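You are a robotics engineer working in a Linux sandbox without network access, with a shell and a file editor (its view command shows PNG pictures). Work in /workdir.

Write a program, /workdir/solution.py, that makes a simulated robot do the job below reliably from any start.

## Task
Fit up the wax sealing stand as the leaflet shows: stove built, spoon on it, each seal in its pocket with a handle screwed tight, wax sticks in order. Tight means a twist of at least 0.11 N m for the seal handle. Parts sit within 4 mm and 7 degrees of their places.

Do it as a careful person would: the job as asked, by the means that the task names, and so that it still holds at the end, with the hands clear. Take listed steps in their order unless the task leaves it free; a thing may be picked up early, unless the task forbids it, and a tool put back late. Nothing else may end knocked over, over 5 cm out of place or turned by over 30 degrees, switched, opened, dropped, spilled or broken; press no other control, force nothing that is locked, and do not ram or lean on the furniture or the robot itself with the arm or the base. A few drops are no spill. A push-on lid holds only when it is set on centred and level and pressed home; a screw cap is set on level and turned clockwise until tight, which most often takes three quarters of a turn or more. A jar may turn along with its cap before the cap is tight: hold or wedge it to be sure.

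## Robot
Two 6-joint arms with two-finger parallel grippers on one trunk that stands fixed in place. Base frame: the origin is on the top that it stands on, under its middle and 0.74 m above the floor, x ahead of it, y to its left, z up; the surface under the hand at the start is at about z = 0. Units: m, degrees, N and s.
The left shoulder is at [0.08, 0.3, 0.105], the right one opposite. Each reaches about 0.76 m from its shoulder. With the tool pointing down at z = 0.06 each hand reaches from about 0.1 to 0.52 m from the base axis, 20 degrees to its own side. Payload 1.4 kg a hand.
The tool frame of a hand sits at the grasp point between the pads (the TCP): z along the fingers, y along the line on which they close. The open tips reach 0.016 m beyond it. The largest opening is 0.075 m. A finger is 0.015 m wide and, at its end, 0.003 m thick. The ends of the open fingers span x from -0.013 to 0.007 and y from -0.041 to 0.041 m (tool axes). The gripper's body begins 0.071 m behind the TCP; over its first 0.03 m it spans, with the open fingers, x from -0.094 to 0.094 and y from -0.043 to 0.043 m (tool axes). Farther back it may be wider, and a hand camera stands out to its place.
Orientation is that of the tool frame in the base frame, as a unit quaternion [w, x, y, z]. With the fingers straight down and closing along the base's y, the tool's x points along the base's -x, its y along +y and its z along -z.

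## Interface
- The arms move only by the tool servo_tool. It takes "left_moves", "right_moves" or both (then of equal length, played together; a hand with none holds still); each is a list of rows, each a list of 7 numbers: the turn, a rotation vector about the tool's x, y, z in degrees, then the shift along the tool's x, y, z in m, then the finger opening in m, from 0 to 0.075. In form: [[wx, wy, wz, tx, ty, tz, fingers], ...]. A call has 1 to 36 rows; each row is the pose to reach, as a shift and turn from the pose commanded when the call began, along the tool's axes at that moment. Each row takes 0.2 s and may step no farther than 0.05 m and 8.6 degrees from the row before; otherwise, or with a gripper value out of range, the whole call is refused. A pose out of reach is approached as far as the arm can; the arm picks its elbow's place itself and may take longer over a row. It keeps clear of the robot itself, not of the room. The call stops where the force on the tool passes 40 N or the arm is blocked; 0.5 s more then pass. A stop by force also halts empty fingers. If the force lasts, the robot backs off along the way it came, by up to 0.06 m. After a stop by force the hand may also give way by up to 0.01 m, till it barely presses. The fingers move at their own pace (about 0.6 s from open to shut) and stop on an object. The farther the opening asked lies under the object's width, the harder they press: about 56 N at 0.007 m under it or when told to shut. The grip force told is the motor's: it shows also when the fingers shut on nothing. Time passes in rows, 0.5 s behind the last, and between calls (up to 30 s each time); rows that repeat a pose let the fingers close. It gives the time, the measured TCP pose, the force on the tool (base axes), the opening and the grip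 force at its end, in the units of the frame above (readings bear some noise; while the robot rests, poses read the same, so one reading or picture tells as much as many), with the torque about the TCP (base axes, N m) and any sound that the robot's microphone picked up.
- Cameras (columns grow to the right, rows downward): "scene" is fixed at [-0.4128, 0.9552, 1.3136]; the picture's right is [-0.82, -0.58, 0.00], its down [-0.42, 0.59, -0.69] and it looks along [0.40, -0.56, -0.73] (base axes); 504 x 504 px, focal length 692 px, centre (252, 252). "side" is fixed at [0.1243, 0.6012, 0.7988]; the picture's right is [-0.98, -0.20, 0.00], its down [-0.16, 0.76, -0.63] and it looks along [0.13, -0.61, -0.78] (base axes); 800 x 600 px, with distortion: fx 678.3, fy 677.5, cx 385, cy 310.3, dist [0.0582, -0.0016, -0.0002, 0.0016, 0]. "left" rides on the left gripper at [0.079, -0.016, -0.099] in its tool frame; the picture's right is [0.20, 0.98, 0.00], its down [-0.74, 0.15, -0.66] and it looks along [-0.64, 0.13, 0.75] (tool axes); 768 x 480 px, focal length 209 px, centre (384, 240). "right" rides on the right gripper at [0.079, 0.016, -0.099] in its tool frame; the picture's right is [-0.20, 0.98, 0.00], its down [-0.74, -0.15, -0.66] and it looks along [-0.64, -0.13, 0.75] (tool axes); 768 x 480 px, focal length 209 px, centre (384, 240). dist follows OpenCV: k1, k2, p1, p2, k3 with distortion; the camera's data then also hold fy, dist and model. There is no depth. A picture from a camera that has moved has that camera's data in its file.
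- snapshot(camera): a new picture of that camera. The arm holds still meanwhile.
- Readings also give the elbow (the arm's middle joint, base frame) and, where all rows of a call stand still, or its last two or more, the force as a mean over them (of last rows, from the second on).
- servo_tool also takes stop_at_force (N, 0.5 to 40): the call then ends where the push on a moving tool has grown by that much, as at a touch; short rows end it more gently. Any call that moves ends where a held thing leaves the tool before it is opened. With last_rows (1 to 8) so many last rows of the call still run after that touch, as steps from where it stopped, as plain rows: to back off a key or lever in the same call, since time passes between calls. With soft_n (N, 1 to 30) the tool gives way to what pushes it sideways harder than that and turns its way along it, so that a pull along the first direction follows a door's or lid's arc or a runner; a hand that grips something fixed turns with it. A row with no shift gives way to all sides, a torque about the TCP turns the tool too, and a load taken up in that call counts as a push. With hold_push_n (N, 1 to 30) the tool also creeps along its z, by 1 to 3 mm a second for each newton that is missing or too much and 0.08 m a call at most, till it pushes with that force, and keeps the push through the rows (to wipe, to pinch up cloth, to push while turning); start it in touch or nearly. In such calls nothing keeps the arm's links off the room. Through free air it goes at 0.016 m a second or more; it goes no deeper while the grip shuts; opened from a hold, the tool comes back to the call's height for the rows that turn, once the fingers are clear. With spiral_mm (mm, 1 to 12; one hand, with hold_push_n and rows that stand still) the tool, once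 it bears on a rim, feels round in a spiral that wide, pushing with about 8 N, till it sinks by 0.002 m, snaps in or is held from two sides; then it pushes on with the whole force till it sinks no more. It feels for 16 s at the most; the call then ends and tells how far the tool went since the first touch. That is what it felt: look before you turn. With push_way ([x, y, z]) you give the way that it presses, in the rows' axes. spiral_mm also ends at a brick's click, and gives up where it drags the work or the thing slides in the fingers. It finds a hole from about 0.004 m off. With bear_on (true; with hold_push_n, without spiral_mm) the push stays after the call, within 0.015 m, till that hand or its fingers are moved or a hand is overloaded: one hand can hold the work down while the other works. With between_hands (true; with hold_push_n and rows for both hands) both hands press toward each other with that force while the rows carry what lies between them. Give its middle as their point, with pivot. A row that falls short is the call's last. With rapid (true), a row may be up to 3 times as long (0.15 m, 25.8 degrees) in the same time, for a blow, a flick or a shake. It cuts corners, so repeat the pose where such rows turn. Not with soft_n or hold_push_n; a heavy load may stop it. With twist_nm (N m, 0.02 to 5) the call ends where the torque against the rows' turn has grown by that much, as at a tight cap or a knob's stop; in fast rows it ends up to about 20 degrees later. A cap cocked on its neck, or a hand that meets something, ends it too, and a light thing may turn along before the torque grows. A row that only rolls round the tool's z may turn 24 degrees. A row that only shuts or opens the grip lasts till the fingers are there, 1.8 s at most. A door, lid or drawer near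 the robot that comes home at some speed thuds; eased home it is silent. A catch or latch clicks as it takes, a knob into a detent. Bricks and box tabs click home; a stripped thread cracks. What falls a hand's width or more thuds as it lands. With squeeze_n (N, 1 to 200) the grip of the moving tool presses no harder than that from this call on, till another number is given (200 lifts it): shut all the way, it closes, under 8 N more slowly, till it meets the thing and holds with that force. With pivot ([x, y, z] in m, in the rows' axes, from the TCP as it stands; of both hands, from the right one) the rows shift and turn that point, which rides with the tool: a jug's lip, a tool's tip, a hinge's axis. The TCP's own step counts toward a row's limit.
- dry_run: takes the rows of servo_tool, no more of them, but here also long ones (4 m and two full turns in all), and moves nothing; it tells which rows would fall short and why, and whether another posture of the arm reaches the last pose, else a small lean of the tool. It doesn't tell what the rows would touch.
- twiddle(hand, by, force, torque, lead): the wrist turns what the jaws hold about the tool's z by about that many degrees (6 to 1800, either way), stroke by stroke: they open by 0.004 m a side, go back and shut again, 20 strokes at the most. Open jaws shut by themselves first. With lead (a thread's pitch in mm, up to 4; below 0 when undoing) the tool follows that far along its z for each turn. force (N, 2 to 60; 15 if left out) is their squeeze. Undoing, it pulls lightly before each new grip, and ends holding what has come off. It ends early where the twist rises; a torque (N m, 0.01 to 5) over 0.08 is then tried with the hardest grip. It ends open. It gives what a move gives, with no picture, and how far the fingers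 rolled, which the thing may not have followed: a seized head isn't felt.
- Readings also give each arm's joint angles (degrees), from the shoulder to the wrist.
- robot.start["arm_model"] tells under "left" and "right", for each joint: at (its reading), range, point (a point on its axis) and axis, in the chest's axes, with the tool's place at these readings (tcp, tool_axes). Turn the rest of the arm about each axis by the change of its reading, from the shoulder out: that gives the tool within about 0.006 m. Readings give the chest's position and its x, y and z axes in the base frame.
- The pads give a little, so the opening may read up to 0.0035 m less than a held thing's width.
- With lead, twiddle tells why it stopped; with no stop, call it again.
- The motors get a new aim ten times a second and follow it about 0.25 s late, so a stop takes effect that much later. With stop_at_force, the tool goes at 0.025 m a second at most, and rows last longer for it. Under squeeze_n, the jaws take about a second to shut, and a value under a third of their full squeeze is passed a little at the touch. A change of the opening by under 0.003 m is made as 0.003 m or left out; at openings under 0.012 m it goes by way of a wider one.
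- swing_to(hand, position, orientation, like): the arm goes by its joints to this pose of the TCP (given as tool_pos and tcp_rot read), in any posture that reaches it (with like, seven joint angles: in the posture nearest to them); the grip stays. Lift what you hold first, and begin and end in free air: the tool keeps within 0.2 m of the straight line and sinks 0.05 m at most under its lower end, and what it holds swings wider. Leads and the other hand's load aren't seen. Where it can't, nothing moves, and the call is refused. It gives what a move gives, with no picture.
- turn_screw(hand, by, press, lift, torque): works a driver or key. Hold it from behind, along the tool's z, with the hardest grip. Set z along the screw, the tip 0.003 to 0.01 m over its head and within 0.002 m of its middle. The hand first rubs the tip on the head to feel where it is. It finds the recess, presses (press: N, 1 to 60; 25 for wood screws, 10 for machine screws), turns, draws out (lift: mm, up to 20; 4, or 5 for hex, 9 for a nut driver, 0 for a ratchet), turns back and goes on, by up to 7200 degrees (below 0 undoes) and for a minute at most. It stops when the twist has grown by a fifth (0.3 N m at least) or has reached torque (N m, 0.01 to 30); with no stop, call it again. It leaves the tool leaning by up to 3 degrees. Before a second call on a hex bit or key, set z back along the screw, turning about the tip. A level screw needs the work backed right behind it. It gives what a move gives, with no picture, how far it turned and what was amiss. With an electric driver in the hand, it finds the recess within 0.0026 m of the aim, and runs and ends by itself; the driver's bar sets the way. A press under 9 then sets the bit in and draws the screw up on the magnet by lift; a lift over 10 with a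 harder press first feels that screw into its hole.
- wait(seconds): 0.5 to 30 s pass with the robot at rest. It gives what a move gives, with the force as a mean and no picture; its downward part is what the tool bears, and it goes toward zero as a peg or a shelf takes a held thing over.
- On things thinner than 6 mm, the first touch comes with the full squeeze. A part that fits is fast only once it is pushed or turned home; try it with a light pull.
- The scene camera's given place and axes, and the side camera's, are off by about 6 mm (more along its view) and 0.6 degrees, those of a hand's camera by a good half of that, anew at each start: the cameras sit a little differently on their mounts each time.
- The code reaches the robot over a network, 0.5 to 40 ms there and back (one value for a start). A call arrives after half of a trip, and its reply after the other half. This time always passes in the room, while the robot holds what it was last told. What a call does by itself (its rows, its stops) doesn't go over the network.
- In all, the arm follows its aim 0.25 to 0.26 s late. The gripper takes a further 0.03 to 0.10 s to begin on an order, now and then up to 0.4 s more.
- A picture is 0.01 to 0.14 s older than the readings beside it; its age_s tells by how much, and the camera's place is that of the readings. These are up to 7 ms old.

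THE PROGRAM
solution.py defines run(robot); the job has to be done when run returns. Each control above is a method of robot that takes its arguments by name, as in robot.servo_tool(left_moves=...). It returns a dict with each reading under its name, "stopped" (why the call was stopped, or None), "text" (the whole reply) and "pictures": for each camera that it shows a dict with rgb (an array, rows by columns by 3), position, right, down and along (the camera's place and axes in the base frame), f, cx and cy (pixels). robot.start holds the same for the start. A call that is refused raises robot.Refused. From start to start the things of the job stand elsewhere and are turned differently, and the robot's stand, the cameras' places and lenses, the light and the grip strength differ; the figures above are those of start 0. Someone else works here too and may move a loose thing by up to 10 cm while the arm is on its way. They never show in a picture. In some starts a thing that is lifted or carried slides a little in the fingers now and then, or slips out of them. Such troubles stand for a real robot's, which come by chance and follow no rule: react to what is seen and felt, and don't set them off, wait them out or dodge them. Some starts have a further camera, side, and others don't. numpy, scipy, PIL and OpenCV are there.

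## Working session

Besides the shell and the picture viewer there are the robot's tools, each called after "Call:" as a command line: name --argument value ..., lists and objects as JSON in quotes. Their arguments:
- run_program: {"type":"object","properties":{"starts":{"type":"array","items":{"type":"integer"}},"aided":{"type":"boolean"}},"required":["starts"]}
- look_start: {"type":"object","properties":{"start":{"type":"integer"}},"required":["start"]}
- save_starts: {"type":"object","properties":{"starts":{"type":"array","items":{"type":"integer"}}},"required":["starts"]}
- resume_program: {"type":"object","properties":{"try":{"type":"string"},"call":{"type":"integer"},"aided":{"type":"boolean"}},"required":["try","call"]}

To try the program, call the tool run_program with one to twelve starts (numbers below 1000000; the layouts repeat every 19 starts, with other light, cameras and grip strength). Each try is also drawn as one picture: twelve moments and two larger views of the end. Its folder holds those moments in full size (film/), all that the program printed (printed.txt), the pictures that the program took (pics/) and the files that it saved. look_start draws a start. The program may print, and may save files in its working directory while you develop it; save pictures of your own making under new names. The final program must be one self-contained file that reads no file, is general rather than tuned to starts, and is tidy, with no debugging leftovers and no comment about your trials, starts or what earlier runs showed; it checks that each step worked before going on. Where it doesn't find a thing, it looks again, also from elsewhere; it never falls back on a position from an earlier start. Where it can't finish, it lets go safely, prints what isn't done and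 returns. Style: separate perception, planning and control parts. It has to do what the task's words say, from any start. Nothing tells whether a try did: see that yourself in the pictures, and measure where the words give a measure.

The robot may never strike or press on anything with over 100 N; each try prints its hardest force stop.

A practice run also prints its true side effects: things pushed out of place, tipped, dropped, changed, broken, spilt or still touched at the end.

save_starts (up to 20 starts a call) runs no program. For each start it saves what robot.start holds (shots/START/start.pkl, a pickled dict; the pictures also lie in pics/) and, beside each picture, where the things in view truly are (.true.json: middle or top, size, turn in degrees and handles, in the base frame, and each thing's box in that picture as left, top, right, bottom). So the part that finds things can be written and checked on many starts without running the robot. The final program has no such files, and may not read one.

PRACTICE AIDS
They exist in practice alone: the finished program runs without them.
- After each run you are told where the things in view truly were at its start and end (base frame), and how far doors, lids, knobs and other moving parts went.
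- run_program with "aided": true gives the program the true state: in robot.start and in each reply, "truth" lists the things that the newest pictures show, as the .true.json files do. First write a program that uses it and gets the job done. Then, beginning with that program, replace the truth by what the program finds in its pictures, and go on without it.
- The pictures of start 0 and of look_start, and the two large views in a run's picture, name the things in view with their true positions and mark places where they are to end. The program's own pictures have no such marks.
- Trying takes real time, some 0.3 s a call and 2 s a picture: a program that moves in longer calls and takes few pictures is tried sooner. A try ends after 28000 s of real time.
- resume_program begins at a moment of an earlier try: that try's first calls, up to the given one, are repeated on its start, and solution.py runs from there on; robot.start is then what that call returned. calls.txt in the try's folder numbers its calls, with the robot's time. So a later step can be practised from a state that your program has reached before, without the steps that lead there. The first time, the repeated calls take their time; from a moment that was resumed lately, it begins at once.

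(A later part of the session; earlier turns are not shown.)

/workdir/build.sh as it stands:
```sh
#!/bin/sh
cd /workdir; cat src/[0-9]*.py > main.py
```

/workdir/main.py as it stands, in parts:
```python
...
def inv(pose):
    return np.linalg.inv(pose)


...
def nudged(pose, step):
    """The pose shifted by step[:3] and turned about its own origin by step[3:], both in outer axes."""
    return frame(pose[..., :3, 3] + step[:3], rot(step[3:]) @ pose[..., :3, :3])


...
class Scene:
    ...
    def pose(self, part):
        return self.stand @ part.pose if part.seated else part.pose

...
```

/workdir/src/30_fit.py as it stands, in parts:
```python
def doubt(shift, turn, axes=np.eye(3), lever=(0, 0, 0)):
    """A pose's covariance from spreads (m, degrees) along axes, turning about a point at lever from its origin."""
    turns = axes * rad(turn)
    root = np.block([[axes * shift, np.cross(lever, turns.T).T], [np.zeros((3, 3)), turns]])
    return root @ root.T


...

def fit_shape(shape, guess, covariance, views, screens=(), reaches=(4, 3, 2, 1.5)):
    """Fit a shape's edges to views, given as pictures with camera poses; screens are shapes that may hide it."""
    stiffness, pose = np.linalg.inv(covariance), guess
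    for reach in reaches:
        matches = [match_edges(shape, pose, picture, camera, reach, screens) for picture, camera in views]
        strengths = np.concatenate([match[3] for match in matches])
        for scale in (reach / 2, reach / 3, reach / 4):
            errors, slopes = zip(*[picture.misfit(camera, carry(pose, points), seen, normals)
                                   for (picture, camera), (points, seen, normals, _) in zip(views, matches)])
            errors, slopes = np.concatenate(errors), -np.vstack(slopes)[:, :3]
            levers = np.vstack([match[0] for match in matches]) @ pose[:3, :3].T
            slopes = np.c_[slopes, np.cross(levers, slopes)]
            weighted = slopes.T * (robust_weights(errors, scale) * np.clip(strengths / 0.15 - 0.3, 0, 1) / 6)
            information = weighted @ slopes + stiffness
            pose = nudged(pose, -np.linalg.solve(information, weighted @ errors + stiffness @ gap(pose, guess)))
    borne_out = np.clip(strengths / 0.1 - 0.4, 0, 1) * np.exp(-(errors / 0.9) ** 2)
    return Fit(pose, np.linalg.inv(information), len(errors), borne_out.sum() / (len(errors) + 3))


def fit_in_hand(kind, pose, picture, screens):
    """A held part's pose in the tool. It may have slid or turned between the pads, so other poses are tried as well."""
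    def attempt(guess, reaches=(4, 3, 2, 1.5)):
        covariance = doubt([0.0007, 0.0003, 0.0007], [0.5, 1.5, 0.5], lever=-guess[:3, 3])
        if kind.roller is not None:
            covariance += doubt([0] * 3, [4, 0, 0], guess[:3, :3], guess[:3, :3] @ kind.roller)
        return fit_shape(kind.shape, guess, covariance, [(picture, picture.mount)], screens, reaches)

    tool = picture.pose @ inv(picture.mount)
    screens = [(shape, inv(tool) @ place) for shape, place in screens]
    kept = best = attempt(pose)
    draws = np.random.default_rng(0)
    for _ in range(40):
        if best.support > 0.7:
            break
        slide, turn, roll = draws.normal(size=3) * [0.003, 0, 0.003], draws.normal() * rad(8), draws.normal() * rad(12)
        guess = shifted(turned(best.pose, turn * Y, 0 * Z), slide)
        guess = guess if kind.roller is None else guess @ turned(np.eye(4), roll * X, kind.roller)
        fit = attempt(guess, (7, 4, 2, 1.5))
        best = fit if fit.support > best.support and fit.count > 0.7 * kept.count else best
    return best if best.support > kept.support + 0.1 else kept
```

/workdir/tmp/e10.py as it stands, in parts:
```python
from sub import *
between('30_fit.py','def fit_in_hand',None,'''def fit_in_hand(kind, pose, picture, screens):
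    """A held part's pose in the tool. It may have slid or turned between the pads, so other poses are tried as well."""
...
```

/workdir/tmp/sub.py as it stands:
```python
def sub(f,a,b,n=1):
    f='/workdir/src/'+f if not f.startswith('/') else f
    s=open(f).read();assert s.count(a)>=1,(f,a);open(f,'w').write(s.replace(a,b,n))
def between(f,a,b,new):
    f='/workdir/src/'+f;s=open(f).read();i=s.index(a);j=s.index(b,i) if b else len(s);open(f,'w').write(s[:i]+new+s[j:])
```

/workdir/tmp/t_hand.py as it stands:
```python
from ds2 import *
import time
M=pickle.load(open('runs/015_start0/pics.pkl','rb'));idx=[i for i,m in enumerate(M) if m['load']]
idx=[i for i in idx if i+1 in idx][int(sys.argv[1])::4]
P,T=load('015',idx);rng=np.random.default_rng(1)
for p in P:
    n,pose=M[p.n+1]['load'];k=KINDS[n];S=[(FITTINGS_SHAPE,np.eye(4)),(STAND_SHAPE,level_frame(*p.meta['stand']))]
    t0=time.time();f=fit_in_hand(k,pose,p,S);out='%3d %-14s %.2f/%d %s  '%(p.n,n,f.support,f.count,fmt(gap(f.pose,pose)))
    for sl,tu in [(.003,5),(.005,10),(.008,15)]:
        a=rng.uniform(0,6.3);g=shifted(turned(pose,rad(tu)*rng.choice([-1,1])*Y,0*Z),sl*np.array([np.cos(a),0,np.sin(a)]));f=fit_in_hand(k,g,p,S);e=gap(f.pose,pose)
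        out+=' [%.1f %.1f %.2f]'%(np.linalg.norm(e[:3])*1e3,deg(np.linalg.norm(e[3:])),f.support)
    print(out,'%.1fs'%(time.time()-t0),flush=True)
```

```bash
cd /workdir && cat > tmp/e11.py <<'E'
from sub import *
sub('30_fit.py','reaches=(4, 3, 2, 1.5)):\n    """Fit a shape','reaches=(4, 3, 2, 1.5), start=None):\n    """Fit a shape')
sub('30_fit.py','np.linalg.inv(covariance), guess\n','np.linalg.inv(covariance), guess if start is None else start\n')
between('30_fit.py','def fit_in_hand',None,'''def fit_in_hand(kind, pose, picture, screens):
    """A held part's pose in the tool, and whether it has slid or turned between the pads."""
    def attempt(slide, turn, **options):
        covariance = doubt([slide, 0.0003, slide], [0.5, turn, 0.5], lever=-pose[:3, 3])
        if kind.roller is not None:
            covariance += doubt([0] * 3, [2 * turn, 0, 0], pose[:3, :3], pose[:3, :3] @ kind.roller)
        if options:
            options['start'] = nudged(options['start'], draws.multivariate_normal(np.zeros(6), covariance / 2))
        return fit_shape(kind.shape, pose, covariance, [(picture, picture.mount)], screens, **options)

    screens = [(shape, picture.mount @ inv(picture.pose) @ place) for shape, place in screens]
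    kept = best = attempt(0.0007, 1.5)
    draws = np.random.default_rng(0)
    for _ in range(30 * (kept.support < 0.7)):
        fit = attempt(0.004, 8, start=best.pose, reaches=(8, 5, 3, 2, 1.5))
        best = fit if fit.support > best.support and fit.count > 0.7 * kept.count else best
    return best if best.support > kept.support + 0.1 else kept


''')
E
./py tmp/e11.py; ./build.sh; ./py tmp/t_hand.py 0 > tmp/o1.txt & ./py tmp/t_hand.py 2 > tmp/o2.txt; wait; sort -n tmp/o1.txt tmp/o2.txt
```

```text
 42 tea light      0.55/56 -0.2 0.0 -0.1 | 0.0 -0.4 -0.0   [0.3 0.9 0.58] [1.5 1.2 0.55] [6.5 5.3 0.47] 0.8s
 44 tea light      0.60/56 -0.0 0.0 0.0 | -0.0 -0.2 0.0   [0.3 0.6 0.62] [1.3 0.2 0.56] [5.2 2.7 0.56] 0.8s
 46 tea light      0.63/31 -0.3 0.0 -0.0 | 0.0 -0.6 -0.0   [3.1 2.4 0.64] [3.9 6.3 0.48] [7.0 11.3 0.42] 0.8s
 54 stove leg      0.76/32 0.0 0.0 -0.0 | 0.0 0.0 -0.0   [1.7 0.2 0.76] [0.7 4.5 0.80] [21.7 15.0 0.05] 0.6s
 56 stove leg      0.64/32 -0.0 0.0 0.0 | 0.0 -0.0 -0.0   [5.8 3.8 0.55] [7.5 10.0 0.51] [9.6 5.2 0.68] 0.8s
 66 stove leg      0.71/14 0.1 0.2 -0.1 | -0.1 0.1 0.0   [7.4 4.9 0.56] [7.3 10.0 0.64] [21.4 15.0 0.00] 0.6s
 68 stove leg      0.62/30 0.0 0.1 -0.0 | -0.0 0.0 0.0   [0.6 2.6 0.60] [3.0 7.9 0.61] [26.8 18.5 0.42] 0.8s
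 70 stove leg      0.64/30 -0.0 0.1 -0.0 | -0.0 -0.0 0.0   [3.3 5.0 0.51] [4.8 9.7 0.57] [28.5 19.8 0.45] 0.8s
 72 stove leg      0.53/18 0.0 0.0 -0.0 | -0.0 0.0 0.0   [5.1 5.0 0.53] [7.2 8.3 0.57] [17.8 13.2 0.16] 0.7s
 81 stove leg      0.82/30 -0.2 0.1 0.1 | -0.1 -0.1 0.0   [1.4 0.7 0.82] [1.8 2.5 0.80] [9.6 6.4 0.79] 0.6s
 83 stove leg      0.79/30 0.2 -0.0 -0.0 | 0.0 0.1 -0.0   [2.1 4.8 0.76] [2.0 6.7 0.81] [11.4 15.1 0.51] 0.4s
 85 stove leg      0.79/30 0.2 0.0 -0.0 | -0.0 0.2 0.0   [2.0 4.7 0.74] [4.7 9.8 0.67] [11.3 15.1 0.56] 0.4s
 93 stove plate    0.78/151 0.0 0.0 -0.0 | 0.0 0.0 -0.0   [0.1 0.0 0.78] [0.2 0.0 0.78] [0.4 0.2 0.78] 0.8s
 95 stove plate    0.73/151 -0.0 0.0 0.1 | -0.0 -0.0 -0.0   [0.4 0.1 0.74] [0.1 0.1 0.74] [0.8 0.3 0.74] 0.8s
 97 stove plate    0.70/151 -0.0 0.0 0.0 | -0.0 -0.1 -0.0   [0.2 0.2 0.71] [0.0 0.1 0.70] [16.1 25.7 0.31] 0.8s
105 square seal    0.67/53 -0.0 -0.0 0.0 | 0.0 -0.0 0.0   [0.2 1.0 0.66] [2.0 7.2 0.56] [10.9 13.8 0.37] 0.8s
107 square seal    0.74/53 0.0 -0.0 -0.0 | 0.0 0.0 0.0   [0.3 0.3 0.74] [1.4 6.4 0.62] [1.7 13.0 0.47] 0.6s
109 square seal    0.65/35 0.0 -0.0 -0.0 | -0.0 0.0 0.0   [1.0 1.4 0.66] [2.1 10.4 0.41] [4.0 15.0 0.38] 0.8s
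117 hexagon seal   0.65/61 0.0 -0.1 -0.0 | 0.0 -0.0 -0.0   [0.9 0.4 0.63] [2.3 6.0 0.51] [2.9 14.1 0.48] 0.8s
119 hexagon seal   0.65/61 -0.0 -0.0 -0.0 | -0.0 -0.1 -0.0   [1.1 0.1 0.66] [2.3 6.2 0.56] [2.9 14.4 0.48] 0.8s
121 hexagon seal   0.52/36 -0.0 -0.0 -0.0 | -0.0 -0.1 -0.0   [1.5 5.1 0.27] [6.9 7.6 0.38] [12.1 10.7 0.38] 0.8s
129 oval seal      0.67/56 -0.0 -0.0 -0.0 | 0.0 -0.1 -0.0   [0.2 0.2 0.65] [1.6 0.5 0.65] [3.0 4.0 0.55] 0.9s
131 oval seal      0.61/56 -0.1 0.0 -0.0 | 0.0 -0.1 0.0   [0.7 0.3 0.61] [8.2 10.0 0.31] [4.8 11.0 0.36] 0.9s
141 seal handle    0.60/68 2.7 -0.2 -1.8 | 0.1 -0.5 -0.0   [6.2 3.8 0.53] [11.9 9.9 0.56] [2.2 7.9 0.55] 1.0s
143 seal handle    0.58/66 2.7 -0.2 -4.0 | 0.1 1.7 -0.0   [1.3 2.6 0.57] [0.4 6.7 0.57] [16.7 11.8 0.55] 1.0s
145 seal handle    0.57/66 2.1 -0.2 -3.3 | 0.1 0.7 -0.1   [2.1 2.0 0.57] [1.9 4.2 0.57] [16.2 10.7 0.52] 1.0s
147 seal handle    0.67/66 2.0 -0.1 -3.7 | 0.1 1.2 -0.0   [5.6 3.5 0.66] [3.3 8.5 0.48] [16.0 15.5 0.28] 1.1s
149 seal handle    0.65/66 1.9 -0.1 -3.6 | 0.1 0.7 -0.0   [5.6 3.5 0.64] [3.3 8.4 0.49] [15.8 15.1 0.26] 1.0s
170 seal handle    0.64/71 0.1 -0.1 -0.1 | 0.1 0.1 -0.1   [2.3 3.9 0.69] [4.1 5.5 0.55] [4.7 11.6 0.50] 1.0s
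172 seal handle    0.68/71 -0.0 -0.1 0.1 | 0.1 -0.0 -0.0   [1.3 1.7 0.68] [3.0 4.6 0.62] [4.9 11.0 0.51] 1.0s
174 seal handle    0.65/71 0.0 -0.1 0.1 | 0.0 -0.0 -0.0   [1.3 1.4 0.64] [2.5 2.9 0.60] [3.7 3.0 0.66] 1.0s
193 seal handle    0.60/99 0.1 -0.1 -0.2 | 0.0 0.1 -0.1   [1.8 0.9 0.62] [2.4 1.3 0.60] [0.9 0.4 0.58] 1.1s
201 seal handle    0.61/70 -0.1 -0.0 0.1 | 0.0 -0.2 -0.0   [2.4 0.3 0.64] [1.2 3.2 0.68] [5.8 12.0 0.50] 1.0s
203 seal handle    0.58/70 -0.1 0.0 -0.0 | -0.0 -0.0 0.0   [1.7 0.2 0.59] [1.3 3.3 0.60] [6.3 12.1 0.52] 1.0s
205 seal handle    0.62/70 -0.1 0.0 0.1 | -0.0 -0.2 0.0   [0.5 0.7 0.63] [1.9 8.3 0.60] [7.8 6.5 0.50] 1.0s
226 melting spoon  0.71/45 -0.0 0.0 0.0 | -0.1 0.0 0.0   [3.8 3.7 0.65] [9.4 5.6 0.60] [6.6 14.5 0.24] 0.8s
228 melting spoon  0.71/46 0.0 -0.0 -0.1 | 0.3 -0.0 -0.1   [0.2 0.7 0.72] [16.6 10.1 0.54] [19.5 11.6 0.61] 0.8s
236 red wax stick  0.40/46 -0.0 -0.1 0.0 | 0.0 -0.0 -0.0   [6.2 5.0 0.38] [13.3 9.9 0.32] [15.9 14.9 0.38] 0.8s
238 red wax stick  0.66/70 -0.2 0.1 0.1 | -0.0 -0.1 0.0   [2.5 1.3 0.74] [6.3 5.0 0.65] [11.8 2.7 0.54] 0.9s
240 red wax stick  0.60/53 0.1 0.0 -0.1 | -0.0 0.1 0.0   [4.8 4.8 0.58] [6.0 4.2 0.63] [21.4 11.3 0.39] 0.9s
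248 green wax stick 0.74/72 -0.0 0.0 0.0 | -0.1 -0.0 -0.0   [3.2 0.9 0.81] [3.8 0.9 0.78] [7.8 1.3 0.70] 0.6s
250 green wax stick 0.67/72 -0.2 0.0 0.0 | -0.0 -0.1 0.0   [7.8 4.6 0.61] [4.4 0.3 0.59] [11.1 3.9 0.62] 0.9s
252 green wax stick 0.65/55 0.1 0.0 -0.1 | 0.0 0.1 0.0   [0.8 0.3 0.65] [12.6 9.8 0.52] [13.5 14.9 0.44] 0.9s
260 blue wax stick 0.79/73 -0.3 0.1 0.1 | -0.1 -0.2 -0.0   [0.4 0.8 0.80] [5.8 4.7 0.77] [0.9 6.9 0.67] 0.7s
262 blue wax stick 0.65/73 -0.0 0.1 -0.0 | -0.0 -0.0 0.0   [4.8 1.7 0.69] [4.7 6.5 0.64] [2.1 4.7 0.67] 0.9s
```

```bash
cd /workdir && cat dev.py && grep -n "seated" runs/015_start0/my.txt | cut -c1-120 && grep -n -E "felt|down" runs/015_start0/my.txt | cut -c1-100 | tail -22; cat runs/015_start0/printed.txt | tail -30 | cut -c1-250
```

```text
import pickle, time, copy
class Logged:
    """logs every call; pictures are left out (they are in pics/)"""
    def __init__(s,robot): s._r=robot; s.log=[('start',{},robot.start)]; s.start=robot.start; s.Refused=robot.Refused
    def __getattr__(s,n):
        f=getattr(s._r,n)
        def g(**k):
            r=f(**k); q=dict(r); q['wall']=time.time()
            if 'pictures' in q: q['pictures']={c:{a:b for a,b in p.items() if a!='rgb'} for c,p in r['pictures'].items()}
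            s.log.append((n,k,q)); return r
        return g
    def save(s): pickle.dump(s.log,open('log.pkl','wb'))
22:  seated -0.7 -0.6 -0.3 | -0.6 -0.8 0.1 128 0.82 (25 39 40 y-155 t0)
35:  seated 0.1 -0.4 0.2 | -0.0 0.2 0.1 111 0.70 (47 53 54 y-105 t0)
50:  seated 0.4 0.1 -0.1 | 0.5 0.0 0.1 110 0.57 (24 14 54 y-120 t0)
64:  seated 0.3 -0.1 -0.3 | 0.0 0.4 -0.1 113 0.67 (1 54 54 y-118 t0)
77:  seated 0.2 -0.4 0.5 | 0.2 -0.4 -0.1 346 0.76 (24 34 85 y-90 t0)
90:  seated 0.0 0.3 -0.1 | -0.3 -0.3 -0.6 126 0.75 (36 -39 45 y0 t0)
103:  seated -0.4 -0.4 -0.4 | 0.2 -0.2 0.3 123 0.66 (35 -105 45 y151 t0)
116:  seated 0.1 -0.4 -0.4 | 0.5 -0.3 -0.4 138 0.78 (-33 -73 45 y90 t0)
135:  seated -0.4 -0.3 0.7 | 0.0 -0.2 0.1 210 0.75 (35 -39 90 y-176 t0)
162:  seated -0.2 0.3 0.8 | 0.7 -0.4 -0.1 206 0.69 (36 -105 90 y168 t0)
194:  seated -0.2 -0.3 0.8 | 0.6 0.2 -0.1 207 0.62 (-32 -73 90 y-135 t0)
220:  seated -0.8 0.8 0.8 | 0.9 0.0 0.1 291 0.65 (23 84 88 y-89 t0)
233:  seated -0.5 0.2 -0.4 | 0.1 -1.1 -0.8 164 0.70 (-45 113 64 y-92 t0)
246:  seated -0.2 0.0 -0.7 | -0.1 -0.6 0.3 162 0.70 (-45 73 64 y-90 t0)
259:  seated -0.4 0.1 -0.4 | -0.0 -0.4 0.9 164 0.69 (-45 33 64 y-89 t0)
76:  down -0.2 -0.4 -7.5 | 0.2 -0.2 0.0 [-1.4  1.9  0.4] [-0.9  0.8  4.7]
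88:  felt -0.5 -0.2 -7.8 | -0.0 0.1 0.4 [-0.8 -0.8  2. ] [-0.5  0.8  2.8]
89:  down -0.2 0.0 -7.8 | -0.1 0.1 -0.0 [-2.1 -1.8  1.1] [-0.5  0.8  3.1]
101:  felt -0.2 -0.3 -8.0 | 0.2 0.1 -0.3 [0.  0.4 2.9] [-0.8  0.6  4.5]
102:  down -0.2 -0.4 -7.9 | 0.3 0.1 -0.1 [-0.1 -0.6 -0.1] [-0.7  0.7  4.2]
114:  felt -0.3 -0.5 -7.9 | 0.5 0.1 0.1 [-1.1  0.   1.7] [-0.6  0.7  3. ]
115:  down -0.1 -0.3 -8.1 | 0.2 0.1 -0.2 [-1.6 -1.5  0. ] [-0.5  0.7  2.6]
129:  felt 1.0 0.4 -1.4 | 0.0 0.1 -0.1 [-0.2 -0.3  3.7] [-0.8  0.6  5.7]
133:  felt 1.9 0.9 -3.5 | 0.2 -0.4 0.0 [0.9 1.  1.4] [-0.8  0.4  5. ]
134:  down 1.3 0.8 -4.9 | 0.0 -0.3 0.1 [3.  2.5 0.9] [-0.7  0.4  5.6]
160:  felt -0.3 -0.5 -4.3 | -0.1 0.4 0.0 [-0.5 -0.3  2.7] [-1.1  0.6  5.5]
161:  down -0.3 -0.1 -4.2 | -0.1 0.2 -0.1 [-0.8 -0.7  3.9] [-1.   0.6  5.1]
192:  felt -0.9 -1.3 -4.2 | 0.1 -0.0 -0.0 [ 0.  -0.1  2.6] [-0.7  0.8  3.7]
193:  down -0.8 -1.2 -4.1 | 0.1 -0.0 -0.1 [-0.8 -1.1  1.5] [-0.7  0.8  3.8]
218:  felt -1.5 2.3 -8.1 | 0.6 0.6 0.1 [ 0.1 -0.1  0.8] [-0.6  0.7  5.7]
219:  down -1.2 2.1 -9.1 | 0.5 -0.0 0.0 [ 2.  -0.2  3.6] [-0.6  0.7  5.7]
231:  felt 0.3 -0.2 -7.9 | 0.4 0.4 0.0 [ 0.6 -1.  -0.5] [-0.6  0.8  3.9]
232:  down 0.1 -0.2 -19.8 | 0.3 0.1 0.1 [ 1.7 -1.6 -0.2] [-0.6  0.7  4.1]
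244:  felt 0.1 0.2 -7.9 | -0.0 0.3 0.1 [-0.1  0.9  1.2] [-0.7  0.8  3.8]
245:  down 0.3 0.2 -20.2 | -0.0 0.3 0.2 [0.2 0.9 5.1] [-0.7  0.8  3.5]
257:  felt 0.4 -0.1 -9.0 | 0.2 0.4 -0.0 [0.3 0.2 0.7] [-0.9  0.8  3.7]
258:  down 0.3 -0.1 -20.2 | 0.1 0.2 0.0 [ 0.9 -1.1  1.5] [-0.9  0.9  3.4]
```

```bash
cd /workdir; wc -l src/*; cat build.sh py
```

```text
   135 src/00_head.py
     5 src/01_dev.py
    73 src/05_solid.py
   296 src/10_things.py
   286 src/20_picture.py
    68 src/30_fit.py
    96 src/35_scene.py
   134 src/37_find.py
   160 src/40_kin.py
   217 src/45_plan.py
   181 src/60_arm.py
   202 src/70_skills.py
    60 src/80_job.py
  1913 total
#!/bin/sh
cd /workdir; cat src/[0-9]*.py > main.py
#!/bin/sh
OMP_NUM_THREADS=1 PYTHONPATH=/workdir:/workdir/tmp:$PYTHONPATH exec python "$@"
```

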